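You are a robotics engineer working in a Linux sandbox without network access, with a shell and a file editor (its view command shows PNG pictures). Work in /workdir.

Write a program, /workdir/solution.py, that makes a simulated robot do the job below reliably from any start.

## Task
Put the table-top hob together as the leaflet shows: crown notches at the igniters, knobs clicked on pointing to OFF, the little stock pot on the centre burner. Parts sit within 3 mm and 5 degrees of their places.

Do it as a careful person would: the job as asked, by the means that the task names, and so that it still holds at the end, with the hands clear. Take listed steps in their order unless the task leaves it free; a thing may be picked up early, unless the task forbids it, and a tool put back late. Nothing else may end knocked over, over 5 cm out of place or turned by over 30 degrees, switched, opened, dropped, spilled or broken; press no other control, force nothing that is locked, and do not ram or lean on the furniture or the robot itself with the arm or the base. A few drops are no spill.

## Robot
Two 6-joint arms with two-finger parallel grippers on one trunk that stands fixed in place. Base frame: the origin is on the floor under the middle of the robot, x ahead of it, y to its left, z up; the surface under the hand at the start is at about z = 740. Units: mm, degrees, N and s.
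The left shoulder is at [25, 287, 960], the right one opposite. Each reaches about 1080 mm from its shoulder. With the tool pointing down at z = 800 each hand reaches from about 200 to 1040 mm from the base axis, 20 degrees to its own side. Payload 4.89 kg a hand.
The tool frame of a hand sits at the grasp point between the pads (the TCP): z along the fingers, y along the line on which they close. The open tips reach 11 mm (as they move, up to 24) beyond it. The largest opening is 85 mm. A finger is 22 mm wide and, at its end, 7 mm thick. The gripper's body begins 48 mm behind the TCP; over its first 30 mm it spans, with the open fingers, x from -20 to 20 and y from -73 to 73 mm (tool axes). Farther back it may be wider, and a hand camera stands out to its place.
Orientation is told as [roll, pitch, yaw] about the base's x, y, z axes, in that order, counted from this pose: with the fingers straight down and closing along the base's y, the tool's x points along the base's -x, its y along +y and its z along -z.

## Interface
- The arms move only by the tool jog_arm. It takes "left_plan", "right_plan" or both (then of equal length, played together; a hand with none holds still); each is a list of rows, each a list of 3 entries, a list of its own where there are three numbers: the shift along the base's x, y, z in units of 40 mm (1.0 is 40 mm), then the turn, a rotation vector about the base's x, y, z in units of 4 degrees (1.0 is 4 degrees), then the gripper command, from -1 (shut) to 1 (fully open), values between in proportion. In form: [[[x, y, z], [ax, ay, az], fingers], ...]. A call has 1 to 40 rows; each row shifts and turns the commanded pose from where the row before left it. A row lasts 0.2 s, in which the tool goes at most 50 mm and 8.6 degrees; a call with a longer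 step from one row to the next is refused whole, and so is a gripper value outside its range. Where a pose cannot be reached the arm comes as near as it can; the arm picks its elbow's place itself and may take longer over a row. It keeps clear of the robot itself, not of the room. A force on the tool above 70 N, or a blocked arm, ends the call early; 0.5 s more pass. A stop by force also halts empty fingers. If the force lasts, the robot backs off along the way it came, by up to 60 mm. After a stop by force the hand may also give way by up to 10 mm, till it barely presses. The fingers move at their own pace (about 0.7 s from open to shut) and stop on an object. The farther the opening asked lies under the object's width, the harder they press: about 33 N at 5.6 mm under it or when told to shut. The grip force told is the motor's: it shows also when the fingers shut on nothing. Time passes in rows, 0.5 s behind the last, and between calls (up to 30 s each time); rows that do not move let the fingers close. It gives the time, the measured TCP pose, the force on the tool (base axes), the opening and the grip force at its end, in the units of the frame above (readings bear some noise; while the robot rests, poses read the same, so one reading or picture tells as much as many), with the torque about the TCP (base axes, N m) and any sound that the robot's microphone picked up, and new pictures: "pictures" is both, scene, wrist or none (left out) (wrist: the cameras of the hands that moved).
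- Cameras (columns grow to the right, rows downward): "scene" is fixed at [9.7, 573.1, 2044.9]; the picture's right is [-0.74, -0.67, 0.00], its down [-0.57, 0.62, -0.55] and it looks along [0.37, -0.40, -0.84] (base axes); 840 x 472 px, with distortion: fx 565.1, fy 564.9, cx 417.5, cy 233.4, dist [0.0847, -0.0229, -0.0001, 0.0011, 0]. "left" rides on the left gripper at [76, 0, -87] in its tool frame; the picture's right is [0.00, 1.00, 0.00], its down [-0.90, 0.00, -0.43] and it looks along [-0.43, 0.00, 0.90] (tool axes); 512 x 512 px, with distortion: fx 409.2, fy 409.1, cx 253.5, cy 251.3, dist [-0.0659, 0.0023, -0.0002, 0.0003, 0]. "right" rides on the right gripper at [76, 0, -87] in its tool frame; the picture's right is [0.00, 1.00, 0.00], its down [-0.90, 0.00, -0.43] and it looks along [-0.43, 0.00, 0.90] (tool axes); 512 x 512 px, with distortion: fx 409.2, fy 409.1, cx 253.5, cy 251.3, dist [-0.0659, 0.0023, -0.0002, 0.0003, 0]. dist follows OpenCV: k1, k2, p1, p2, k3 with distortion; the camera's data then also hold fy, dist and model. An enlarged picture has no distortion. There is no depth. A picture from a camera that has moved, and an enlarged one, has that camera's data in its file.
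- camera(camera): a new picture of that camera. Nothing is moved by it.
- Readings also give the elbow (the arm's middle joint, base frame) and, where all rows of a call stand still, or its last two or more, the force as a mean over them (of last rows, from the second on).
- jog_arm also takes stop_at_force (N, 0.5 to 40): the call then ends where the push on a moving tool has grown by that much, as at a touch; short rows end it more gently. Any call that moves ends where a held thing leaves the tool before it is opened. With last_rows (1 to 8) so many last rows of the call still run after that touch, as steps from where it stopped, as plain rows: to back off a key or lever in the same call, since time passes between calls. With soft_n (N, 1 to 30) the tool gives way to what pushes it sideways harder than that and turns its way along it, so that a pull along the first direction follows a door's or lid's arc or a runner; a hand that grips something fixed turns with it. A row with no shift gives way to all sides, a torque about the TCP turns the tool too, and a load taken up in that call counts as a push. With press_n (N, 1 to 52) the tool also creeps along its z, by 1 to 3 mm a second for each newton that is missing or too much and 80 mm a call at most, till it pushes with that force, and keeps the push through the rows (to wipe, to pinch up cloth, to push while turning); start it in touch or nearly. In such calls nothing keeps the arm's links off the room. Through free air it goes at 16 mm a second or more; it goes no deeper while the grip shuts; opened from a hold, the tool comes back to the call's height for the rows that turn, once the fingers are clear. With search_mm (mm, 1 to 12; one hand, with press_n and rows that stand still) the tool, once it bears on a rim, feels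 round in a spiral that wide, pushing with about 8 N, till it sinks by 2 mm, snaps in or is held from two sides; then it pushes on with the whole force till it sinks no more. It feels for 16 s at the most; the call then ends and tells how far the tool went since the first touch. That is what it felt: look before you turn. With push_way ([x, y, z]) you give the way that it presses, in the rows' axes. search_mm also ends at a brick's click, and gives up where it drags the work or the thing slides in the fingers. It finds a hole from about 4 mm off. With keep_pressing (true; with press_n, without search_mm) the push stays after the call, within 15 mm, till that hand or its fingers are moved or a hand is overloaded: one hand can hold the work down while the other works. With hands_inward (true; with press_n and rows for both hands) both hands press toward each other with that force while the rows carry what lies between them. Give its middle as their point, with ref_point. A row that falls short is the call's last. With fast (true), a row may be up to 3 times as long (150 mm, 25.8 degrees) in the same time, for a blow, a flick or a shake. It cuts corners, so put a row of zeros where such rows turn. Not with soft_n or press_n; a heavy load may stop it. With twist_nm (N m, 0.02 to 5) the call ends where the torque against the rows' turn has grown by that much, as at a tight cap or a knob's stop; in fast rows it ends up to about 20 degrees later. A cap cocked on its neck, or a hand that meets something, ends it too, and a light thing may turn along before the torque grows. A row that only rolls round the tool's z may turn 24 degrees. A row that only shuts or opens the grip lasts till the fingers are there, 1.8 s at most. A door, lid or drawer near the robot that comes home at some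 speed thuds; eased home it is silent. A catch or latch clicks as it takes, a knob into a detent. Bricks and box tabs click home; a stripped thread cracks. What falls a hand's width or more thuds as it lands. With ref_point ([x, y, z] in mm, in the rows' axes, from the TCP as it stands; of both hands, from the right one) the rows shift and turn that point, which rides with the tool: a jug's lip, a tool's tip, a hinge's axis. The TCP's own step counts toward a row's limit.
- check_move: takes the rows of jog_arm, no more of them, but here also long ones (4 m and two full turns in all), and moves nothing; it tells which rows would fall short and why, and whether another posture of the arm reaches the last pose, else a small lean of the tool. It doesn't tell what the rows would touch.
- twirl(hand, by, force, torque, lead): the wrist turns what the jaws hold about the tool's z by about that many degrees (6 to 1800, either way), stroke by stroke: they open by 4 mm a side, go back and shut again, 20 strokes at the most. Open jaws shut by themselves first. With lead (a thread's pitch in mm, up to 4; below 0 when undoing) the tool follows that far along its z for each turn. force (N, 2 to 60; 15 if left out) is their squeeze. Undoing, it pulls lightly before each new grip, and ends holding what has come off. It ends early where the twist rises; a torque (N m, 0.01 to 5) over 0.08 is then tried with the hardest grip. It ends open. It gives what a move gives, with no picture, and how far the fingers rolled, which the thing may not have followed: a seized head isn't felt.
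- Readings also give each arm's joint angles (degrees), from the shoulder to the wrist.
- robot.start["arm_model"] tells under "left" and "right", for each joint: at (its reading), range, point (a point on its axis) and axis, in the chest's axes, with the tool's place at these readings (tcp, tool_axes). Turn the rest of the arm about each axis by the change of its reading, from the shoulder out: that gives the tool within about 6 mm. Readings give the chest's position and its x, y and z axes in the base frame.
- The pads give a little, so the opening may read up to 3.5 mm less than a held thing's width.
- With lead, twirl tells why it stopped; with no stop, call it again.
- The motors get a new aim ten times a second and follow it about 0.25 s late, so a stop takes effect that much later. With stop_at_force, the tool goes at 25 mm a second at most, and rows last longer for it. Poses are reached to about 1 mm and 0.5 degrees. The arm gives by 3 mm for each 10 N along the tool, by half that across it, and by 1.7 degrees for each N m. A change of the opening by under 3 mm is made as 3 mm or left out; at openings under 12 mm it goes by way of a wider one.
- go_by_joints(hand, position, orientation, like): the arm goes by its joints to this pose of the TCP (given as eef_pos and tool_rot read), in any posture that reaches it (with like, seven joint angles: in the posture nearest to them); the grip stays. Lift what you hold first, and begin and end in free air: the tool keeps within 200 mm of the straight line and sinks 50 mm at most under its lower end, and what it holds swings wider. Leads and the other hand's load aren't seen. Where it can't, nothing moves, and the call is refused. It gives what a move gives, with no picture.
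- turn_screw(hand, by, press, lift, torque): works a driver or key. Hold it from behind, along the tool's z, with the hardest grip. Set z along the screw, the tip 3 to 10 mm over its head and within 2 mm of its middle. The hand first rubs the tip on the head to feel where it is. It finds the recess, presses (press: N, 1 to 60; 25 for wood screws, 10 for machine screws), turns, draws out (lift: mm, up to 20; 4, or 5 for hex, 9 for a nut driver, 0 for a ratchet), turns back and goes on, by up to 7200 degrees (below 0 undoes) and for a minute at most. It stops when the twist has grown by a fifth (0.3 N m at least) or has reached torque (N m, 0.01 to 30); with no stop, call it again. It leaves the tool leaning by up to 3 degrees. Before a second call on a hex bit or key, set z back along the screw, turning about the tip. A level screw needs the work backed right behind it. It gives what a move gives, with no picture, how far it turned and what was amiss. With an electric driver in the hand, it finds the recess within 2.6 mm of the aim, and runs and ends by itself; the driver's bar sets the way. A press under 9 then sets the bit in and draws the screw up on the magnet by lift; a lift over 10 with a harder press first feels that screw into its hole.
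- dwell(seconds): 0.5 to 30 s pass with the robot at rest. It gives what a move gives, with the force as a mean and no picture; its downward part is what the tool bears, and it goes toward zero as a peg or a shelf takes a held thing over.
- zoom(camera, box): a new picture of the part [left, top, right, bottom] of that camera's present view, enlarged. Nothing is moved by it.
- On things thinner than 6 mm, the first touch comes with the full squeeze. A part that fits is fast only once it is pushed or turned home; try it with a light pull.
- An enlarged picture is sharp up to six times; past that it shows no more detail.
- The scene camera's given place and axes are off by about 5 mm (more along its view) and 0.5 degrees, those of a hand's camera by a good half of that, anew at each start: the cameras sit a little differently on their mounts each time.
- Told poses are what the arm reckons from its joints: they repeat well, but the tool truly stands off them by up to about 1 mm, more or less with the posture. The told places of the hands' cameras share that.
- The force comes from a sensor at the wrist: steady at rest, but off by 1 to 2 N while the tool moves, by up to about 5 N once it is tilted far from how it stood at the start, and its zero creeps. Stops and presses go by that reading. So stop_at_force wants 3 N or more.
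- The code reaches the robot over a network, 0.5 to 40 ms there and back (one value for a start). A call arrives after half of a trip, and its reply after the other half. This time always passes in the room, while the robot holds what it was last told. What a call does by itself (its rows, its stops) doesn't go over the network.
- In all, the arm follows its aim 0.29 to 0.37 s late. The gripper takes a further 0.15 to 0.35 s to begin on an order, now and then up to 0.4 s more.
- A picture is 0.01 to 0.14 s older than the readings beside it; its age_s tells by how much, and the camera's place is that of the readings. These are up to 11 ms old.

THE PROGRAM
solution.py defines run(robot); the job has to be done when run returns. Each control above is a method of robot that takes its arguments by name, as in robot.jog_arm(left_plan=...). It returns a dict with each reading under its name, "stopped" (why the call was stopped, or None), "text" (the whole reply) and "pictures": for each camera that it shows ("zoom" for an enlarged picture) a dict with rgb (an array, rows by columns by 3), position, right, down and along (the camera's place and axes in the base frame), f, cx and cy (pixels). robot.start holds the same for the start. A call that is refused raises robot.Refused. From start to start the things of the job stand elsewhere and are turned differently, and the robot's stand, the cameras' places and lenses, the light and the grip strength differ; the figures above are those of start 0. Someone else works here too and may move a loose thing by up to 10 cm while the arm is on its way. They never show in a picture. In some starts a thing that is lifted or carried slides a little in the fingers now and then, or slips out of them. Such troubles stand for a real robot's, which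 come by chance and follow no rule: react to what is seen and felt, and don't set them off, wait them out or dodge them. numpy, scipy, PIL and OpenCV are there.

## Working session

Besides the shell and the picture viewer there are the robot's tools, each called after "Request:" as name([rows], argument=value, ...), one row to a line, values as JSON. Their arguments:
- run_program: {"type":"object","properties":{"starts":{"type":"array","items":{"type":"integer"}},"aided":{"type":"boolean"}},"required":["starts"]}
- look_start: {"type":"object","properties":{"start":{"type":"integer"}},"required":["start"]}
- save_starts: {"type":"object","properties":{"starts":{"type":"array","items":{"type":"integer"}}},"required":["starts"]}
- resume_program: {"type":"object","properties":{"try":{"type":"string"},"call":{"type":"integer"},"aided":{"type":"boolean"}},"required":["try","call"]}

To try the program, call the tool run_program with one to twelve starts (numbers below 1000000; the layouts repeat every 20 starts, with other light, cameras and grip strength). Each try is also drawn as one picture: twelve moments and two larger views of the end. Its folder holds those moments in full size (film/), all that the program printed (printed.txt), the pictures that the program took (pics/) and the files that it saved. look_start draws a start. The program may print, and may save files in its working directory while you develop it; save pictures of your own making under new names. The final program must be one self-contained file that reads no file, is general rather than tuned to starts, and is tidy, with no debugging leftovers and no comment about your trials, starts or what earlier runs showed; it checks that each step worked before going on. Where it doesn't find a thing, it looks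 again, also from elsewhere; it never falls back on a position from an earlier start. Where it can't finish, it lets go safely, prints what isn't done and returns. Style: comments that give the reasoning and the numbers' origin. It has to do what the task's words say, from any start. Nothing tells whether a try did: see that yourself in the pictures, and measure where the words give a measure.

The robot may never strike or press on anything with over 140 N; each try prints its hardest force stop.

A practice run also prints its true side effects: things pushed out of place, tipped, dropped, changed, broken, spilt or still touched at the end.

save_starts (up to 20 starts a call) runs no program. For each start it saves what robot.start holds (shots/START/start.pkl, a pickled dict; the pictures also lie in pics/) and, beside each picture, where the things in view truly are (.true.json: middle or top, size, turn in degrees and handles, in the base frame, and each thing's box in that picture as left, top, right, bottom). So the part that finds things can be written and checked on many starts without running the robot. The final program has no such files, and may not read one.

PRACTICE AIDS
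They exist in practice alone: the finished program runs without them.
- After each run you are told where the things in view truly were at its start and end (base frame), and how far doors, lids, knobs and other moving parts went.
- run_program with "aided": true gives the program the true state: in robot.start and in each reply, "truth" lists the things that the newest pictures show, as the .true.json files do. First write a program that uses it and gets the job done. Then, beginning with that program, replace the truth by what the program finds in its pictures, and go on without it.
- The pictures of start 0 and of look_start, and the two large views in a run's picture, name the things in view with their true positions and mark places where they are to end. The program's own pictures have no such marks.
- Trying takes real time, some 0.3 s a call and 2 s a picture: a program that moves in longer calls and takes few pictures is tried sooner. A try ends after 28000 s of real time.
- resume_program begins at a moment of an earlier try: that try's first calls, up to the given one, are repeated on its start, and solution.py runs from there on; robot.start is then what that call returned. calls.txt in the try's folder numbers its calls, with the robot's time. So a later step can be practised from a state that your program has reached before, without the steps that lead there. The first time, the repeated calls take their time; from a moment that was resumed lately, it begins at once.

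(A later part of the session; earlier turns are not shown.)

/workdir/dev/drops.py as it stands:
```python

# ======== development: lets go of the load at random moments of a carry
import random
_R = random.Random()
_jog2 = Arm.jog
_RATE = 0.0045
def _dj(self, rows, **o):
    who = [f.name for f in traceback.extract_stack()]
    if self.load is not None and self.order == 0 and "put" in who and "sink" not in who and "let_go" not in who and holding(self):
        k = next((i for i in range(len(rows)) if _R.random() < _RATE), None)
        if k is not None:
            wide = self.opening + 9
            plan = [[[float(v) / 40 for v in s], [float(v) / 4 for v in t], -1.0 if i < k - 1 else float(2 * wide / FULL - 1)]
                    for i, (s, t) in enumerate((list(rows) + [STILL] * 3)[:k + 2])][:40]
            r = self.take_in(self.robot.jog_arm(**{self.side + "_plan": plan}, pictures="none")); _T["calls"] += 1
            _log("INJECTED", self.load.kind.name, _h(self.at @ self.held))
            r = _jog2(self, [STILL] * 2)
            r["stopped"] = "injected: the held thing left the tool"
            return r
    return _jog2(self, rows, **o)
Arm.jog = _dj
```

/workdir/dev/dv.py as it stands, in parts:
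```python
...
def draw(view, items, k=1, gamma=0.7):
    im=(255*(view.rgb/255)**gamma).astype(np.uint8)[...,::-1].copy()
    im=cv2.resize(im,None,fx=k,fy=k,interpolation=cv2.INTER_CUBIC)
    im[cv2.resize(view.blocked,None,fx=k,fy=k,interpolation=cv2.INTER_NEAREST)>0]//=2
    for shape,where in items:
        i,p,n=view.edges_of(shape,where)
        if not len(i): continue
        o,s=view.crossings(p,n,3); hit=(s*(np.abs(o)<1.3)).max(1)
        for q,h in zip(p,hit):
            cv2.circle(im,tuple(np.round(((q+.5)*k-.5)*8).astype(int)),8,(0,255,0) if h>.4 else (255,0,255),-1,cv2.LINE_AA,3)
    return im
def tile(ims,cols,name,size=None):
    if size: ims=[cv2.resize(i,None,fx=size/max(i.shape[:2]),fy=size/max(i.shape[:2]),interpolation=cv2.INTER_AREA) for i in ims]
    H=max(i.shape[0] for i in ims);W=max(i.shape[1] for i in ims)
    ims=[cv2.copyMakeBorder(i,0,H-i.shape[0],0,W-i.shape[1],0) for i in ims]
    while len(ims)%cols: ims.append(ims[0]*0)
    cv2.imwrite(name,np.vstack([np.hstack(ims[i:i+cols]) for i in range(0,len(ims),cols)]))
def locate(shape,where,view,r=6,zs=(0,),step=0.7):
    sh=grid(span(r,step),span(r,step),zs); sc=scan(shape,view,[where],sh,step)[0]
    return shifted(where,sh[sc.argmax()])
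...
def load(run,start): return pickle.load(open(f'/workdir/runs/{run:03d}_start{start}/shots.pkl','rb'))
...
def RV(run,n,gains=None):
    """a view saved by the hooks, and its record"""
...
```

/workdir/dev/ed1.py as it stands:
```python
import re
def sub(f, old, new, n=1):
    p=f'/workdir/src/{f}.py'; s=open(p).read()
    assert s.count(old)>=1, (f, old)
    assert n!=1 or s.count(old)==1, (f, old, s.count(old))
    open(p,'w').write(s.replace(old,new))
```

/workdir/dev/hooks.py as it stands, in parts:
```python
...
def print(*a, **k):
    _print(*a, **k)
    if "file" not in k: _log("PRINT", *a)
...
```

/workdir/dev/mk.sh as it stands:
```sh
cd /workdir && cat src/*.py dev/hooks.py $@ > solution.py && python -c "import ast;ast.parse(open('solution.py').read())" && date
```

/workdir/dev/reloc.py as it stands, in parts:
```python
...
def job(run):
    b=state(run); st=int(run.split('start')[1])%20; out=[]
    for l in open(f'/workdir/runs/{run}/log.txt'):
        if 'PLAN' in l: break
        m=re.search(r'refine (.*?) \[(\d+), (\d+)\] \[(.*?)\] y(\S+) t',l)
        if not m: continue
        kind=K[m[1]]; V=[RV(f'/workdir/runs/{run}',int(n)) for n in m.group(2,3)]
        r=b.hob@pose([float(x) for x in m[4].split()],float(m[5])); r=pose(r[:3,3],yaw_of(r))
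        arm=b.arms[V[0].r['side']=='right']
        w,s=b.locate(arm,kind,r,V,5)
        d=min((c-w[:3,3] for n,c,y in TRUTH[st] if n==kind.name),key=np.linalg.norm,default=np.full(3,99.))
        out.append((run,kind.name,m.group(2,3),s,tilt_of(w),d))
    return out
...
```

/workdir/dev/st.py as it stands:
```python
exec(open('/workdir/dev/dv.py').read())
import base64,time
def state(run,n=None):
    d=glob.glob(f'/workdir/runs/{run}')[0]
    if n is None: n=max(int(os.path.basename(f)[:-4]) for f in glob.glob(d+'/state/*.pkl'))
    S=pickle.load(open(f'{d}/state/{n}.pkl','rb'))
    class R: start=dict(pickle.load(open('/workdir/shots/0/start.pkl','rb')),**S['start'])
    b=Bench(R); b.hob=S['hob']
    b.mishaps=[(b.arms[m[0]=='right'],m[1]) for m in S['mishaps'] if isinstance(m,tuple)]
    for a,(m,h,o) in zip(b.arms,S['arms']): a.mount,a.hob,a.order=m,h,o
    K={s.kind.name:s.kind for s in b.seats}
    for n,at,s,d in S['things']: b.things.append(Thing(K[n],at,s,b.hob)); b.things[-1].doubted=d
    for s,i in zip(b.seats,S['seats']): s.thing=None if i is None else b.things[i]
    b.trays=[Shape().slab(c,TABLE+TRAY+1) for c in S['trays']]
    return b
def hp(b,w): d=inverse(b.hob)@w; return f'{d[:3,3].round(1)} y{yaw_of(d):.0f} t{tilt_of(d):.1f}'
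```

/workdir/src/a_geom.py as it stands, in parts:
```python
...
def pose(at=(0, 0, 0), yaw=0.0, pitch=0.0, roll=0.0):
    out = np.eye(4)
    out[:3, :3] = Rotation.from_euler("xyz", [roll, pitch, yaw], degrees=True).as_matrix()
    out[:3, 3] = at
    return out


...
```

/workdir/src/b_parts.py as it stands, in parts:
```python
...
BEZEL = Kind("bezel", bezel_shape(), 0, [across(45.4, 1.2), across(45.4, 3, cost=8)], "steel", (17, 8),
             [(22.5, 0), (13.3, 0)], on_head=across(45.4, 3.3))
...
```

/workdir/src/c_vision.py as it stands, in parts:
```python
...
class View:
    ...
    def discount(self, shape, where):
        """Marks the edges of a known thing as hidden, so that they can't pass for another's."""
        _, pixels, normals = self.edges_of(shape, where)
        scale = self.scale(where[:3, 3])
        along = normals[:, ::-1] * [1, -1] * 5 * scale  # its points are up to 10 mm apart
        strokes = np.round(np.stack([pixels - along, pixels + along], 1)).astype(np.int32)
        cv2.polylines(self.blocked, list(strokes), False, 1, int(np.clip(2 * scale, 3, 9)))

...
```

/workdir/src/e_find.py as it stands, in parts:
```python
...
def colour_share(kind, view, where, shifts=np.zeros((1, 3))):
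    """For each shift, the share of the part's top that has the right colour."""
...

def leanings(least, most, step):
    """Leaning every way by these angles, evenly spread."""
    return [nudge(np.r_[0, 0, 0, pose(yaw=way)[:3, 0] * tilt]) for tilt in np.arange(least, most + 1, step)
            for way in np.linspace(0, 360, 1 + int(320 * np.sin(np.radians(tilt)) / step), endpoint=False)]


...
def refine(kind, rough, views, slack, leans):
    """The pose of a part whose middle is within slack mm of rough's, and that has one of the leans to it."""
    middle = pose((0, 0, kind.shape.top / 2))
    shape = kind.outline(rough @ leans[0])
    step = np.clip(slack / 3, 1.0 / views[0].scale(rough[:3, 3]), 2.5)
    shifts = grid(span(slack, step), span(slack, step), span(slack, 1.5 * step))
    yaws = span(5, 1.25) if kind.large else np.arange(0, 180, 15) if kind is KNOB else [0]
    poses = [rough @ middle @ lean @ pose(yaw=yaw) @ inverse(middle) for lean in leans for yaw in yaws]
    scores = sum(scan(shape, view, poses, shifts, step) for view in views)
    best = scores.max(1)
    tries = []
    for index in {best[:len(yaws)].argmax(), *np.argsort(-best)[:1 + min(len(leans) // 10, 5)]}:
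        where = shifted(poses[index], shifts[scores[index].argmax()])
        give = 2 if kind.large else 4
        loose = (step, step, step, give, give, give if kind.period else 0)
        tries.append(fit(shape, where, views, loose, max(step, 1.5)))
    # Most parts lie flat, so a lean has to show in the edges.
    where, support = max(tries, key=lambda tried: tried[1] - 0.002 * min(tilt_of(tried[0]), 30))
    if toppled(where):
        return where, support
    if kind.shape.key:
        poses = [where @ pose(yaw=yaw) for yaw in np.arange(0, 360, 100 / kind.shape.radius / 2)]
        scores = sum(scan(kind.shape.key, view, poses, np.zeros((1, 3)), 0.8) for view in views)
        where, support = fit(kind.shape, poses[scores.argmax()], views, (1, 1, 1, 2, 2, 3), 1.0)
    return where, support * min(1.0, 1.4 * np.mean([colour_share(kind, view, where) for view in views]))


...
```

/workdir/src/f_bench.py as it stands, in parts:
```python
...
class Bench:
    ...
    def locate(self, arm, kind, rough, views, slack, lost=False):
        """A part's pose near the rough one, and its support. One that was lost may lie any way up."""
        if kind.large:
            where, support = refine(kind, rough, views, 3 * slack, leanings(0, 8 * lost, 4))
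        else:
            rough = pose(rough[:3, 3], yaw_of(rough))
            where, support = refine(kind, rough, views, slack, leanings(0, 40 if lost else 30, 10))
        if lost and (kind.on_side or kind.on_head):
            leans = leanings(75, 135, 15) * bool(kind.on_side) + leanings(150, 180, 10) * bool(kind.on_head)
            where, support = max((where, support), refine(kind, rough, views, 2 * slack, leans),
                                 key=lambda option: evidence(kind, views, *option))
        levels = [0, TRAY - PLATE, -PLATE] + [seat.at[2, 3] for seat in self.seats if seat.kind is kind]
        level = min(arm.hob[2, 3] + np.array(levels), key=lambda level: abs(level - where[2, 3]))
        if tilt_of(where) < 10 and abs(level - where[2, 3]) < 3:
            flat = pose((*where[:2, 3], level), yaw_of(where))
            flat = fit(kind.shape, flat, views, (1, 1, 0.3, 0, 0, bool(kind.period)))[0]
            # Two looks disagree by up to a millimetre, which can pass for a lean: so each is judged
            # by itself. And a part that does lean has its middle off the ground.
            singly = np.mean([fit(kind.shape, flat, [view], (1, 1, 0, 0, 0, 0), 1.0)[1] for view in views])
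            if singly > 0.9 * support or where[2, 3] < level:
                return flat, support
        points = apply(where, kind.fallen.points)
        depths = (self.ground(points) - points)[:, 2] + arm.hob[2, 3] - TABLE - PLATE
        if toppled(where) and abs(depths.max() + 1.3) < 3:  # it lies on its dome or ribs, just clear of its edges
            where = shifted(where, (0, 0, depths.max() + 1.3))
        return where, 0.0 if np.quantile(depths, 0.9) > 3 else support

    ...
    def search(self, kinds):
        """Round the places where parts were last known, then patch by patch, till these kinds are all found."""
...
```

```bash
cd /workdir && cat > /tmp/t8.py <<'EOF'
exec(open('/workdir/dev/st.py').read())
R=pickle.load(open('/tmp/r.pkl','rb')); B=[r for r in R if r[1]=='bezel']
T=sorted([r for r in B if np.linalg.norm(r[5])<6],key=lambda r:r[3]); F=sorted([r for r in B if np.linalg.norm(r[5])>=6],key=lambda r:-r[3])
print([round(r[3],2) for r in T[:14]])
ims=[]
for r in T[:3]+F[:1]:
    print(r); run=r[0]; b=state(run)
    l=[l for l in open(f'/workdir/runs/{run}/log.txt') if f'[{r[2][0]}, {r[2][1]}]' in l and 'refine bezel' in l][0]; print(l.strip())
    m=re.search(r'refine (.*?) \[(\d+), (\d+)\] \[(.*?)\] y(\S+) t',l)
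    g=b.hob@pose([float(x) for x in m[4].split()],float(m[5])); V=[RV(f'/workdir/runs/{run}',int(n)) for n in r[2]]
    w,s=b.locate(b.arms[V[0].r['side']=='right'],BEZEL,g,V,5); print([colour_share(BEZEL,v,w) for v in V])
    ims+=[draw(v,[(BEZEL.shape,w)],1) for v in V]
tile(ims[::2]+ims[1::2],4,'/tmp/o.png',400)
EOF
OMP_NUM_THREADS=1 python3 /tmp/t8.py
```

```text
[0.38, 0.45, 0.45, 0.46, 0.46, 0.47, 0.47, 0.47, 0.48, 0.48, 0.5, 0.5, 0.5, 0.52]
('022_start46', 'bezel', ('146', '155'), 0.382895827293396, np.float64(0.0), array([ 0.34, -1.22,  1.18]))
[155 148s]   refine bezel [146, 155] [ -65.09 -327.54  -53.21] y0.0 t0.3 -> [ -65.42 -327.87  -54.23] y0.0 t3.0 s0.37
[array([1.]), array([1.])]
('022_start46', 'bezel', ('147', '156'), 0.44523540139198303, np.float64(0.0), array([ 0.52, -0.39,  0.74]))
[156 148s]   refine bezel [147, 156] [ -82.36 -545.06  -62.09] y0.0 t0.3 -> [ -80.82 -544.42  -63.11] y-0.1 t4.4 s0.45
[array([1.]), array([1.])]
('022_start43', 'bezel', ('200', '203'), 0.4465252459049225, np.float64(8.537736462515939e-07), array([ 1.54, -2.08,  0.6 ]))
[203 217s]   refine bezel [200, 203] [-135.32 -460.26  -53.86] y0.1 t0.4 -> [-135.3  -460.38  -54.49] y0.1 t0.8 s0.43
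[array([1.]), array([1.])]
('021_start12', 'bezel', ('104', '113'), 0.35956835746765137, np.float64(21.530475922366445), array([-144.4 , -310.74,  -56.49]))
[113 120s]   refine bezel [104, 113] [  90.23 -100.26    0.76] y0.1 t0.2 -> [  89.35 -100.6     0.59] y0.7 t19.5 s0.32
[array([1.]), array([1.])]
```

View /tmp/o.png

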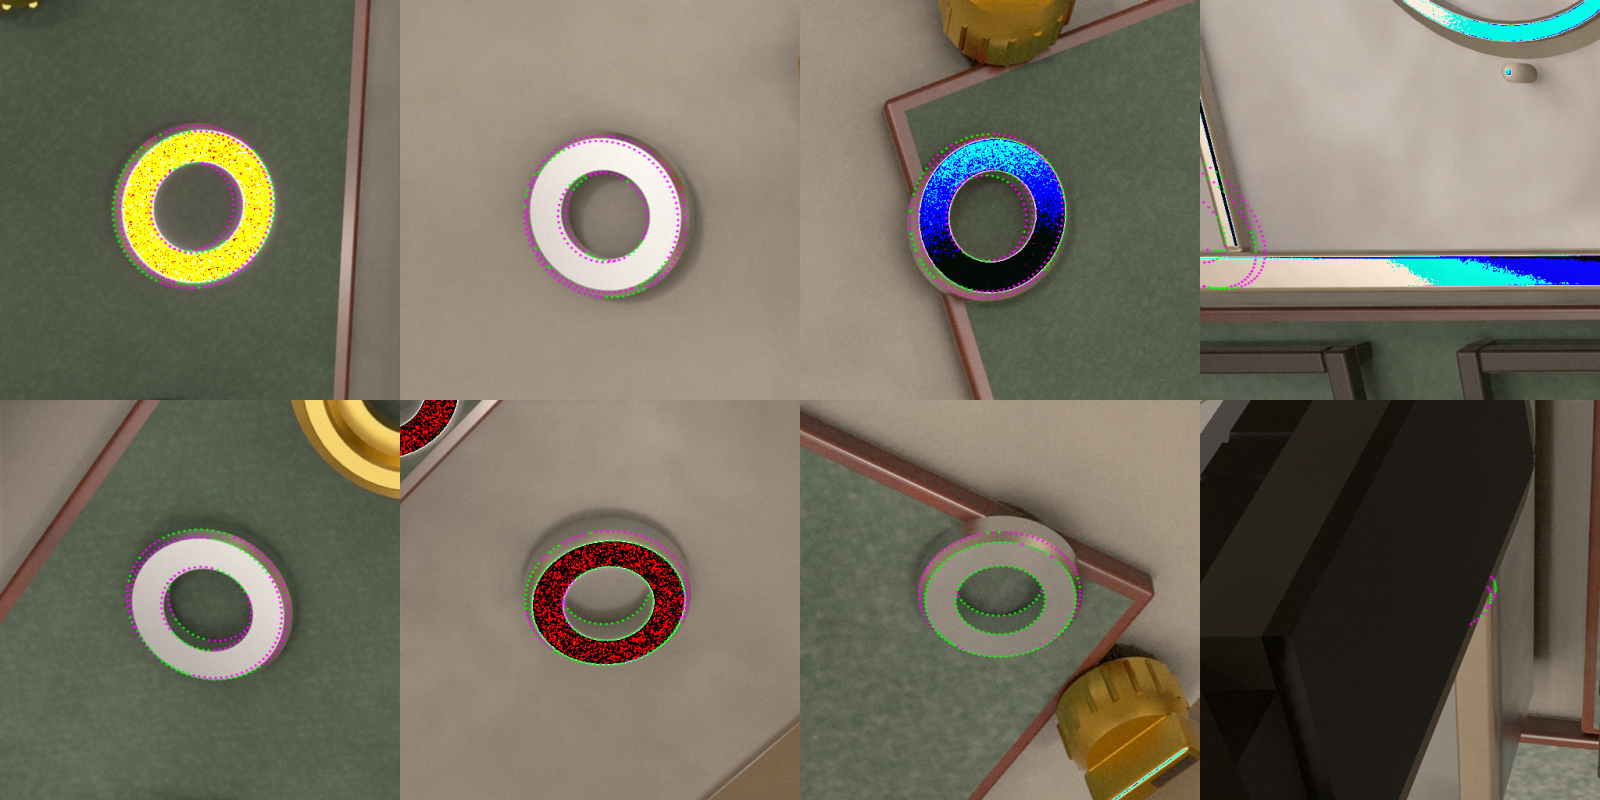

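```bash
cd /workdir && cat > /tmp/ed10.py <<'EOF'
exec(open('/workdir/dev/ed1.py').read())
sub('e_find', '''    return where, support * min(1.0, 1.4 * np.mean([colour_share(kind, view, where) for view in views]))
''', '''    return where, support * colour_match(kind, views, where)
''')
sub('e_find', '''def leanings(''', '''def colour_match(kind, views, where):
    return min(1.0, 1.4 * np.mean([colour_share(kind, view, where) for view in views]))


def leanings(''')
sub('f_bench', '''            if singly > 0.9 * support or where[2, 3] < level:
                return flat, support
''', '''            if singly > 0.9 * support or where[2, 3] < level:
                return flat, max(support, singly * colour_match(kind, views, flat))
''')
p='/workdir/dev/dv.py'; s=open(p).read()
s=s.replace("im=(255*(view.rgb/255)**gamma)","im=(255*np.minimum(view.rgb/255,1)**gamma)")
open(p,'w').write(s)
p='/workdir/dev/reloc.py'; s=open(p).read()
s=s.replace("        r=b.hob@pose(","        for v in V: v.discount(b.hob_shape,b.hob)\n        r=b.hob@pose(")
open(p,'w').write(s)
EOF
python3 /tmp/ed10.py; OMP_NUM_THREADS=1 python3 dev/reloc.py /tmp/r.pkl 021 022
```

```text
Still running in the background as job /tmp/bash_jobs.1000/25503991a93c (pid 7103).
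```

```bash
cat /tmp/bash_jobs.1000/25503991a93c/std*
```

```text
big crown      n 22 true min 0.65 med 0.75 tilted 0 err rms [0.6  0.77 0.63] | false n0 top []
medium crown   n 22 true min 0.79 med 0.84 tilted 0 err rms [0.58 0.71 0.49] | false n11 top [0.25 0.23 0.23 0.23]
small crown    n 22 true min 0.71 med 0.84 tilted 0 err rms [0.63 0.78 0.66] | false n22 top [0.27 0.26 0.24 0.22]
inner crown    n 23 true min 0.48 med 0.60 tilted 0 err rms [0.78 0.97 0.66] | false n0 top []
ring cover     n 22 true min 0.67 med 0.74 tilted 0 err rms [0.63 0.99 0.6 ] | false n0 top []
inner cover    n 25 true min 0.60 med 0.80 tilted 0 err rms [0.75 1.31 0.55] | false n10 top [0.21 0.16 0.13 0.09]
medium cover   n 24 true min 0.65 med 0.70 tilted 0 err rms [0.82 0.74 1.01] | false n72 top [0.24 0.23 0.22 0.21]
small cover    n 22 true min 0.66 med 0.76 tilted 0 err rms [0.71 0.75 1.08] | false n72 top [0.31 0.3  0.3  0.27]
centre grate   n 22 true min 0.71 med 0.78 tilted 0 err rms [0.68 0.79 0.62] | false n66 top [0.41 0.39 0.38 0.38]
side grate     n 44 true min 0.63 med 0.78 tilted 1 err rms [0.72 1.02 1.06] | false n66 top [0.45 0.44 0.43 0.43]
bezel          n 71 true min 0.46 med 0.63 tilted 2 err rms [0.79 0.83 0.79] | false n270 top [0.27 0.26 0.26 0.24]
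pot            n 22 true min 0.60 med 0.70 tilted 0 err rms [0.55 0.85 0.81] | false n66 top [0.3  0.3  0.3  0.28]
```

```bash
cd /workdir && sh dev/mk.sh dev/drops.py && cat dev/sum.sh
```

```text
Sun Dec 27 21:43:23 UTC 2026
#!/bin/sh
# summary of runs: dev/sum.sh 013
for d in /workdir/runs/$1_*; do echo "== $d: $(grep -c RESULT $d/log.txt) results; $(tail -n 1 $d/printed.txt)"; grep -E "PRINT|Error|Traceback|heard|-> relay" $d/log.txt | grep -v "heard: snap'" | sed -E 's/jog.*(heard[^]]*)\].*/\1/' | cut -c1-170; done
```

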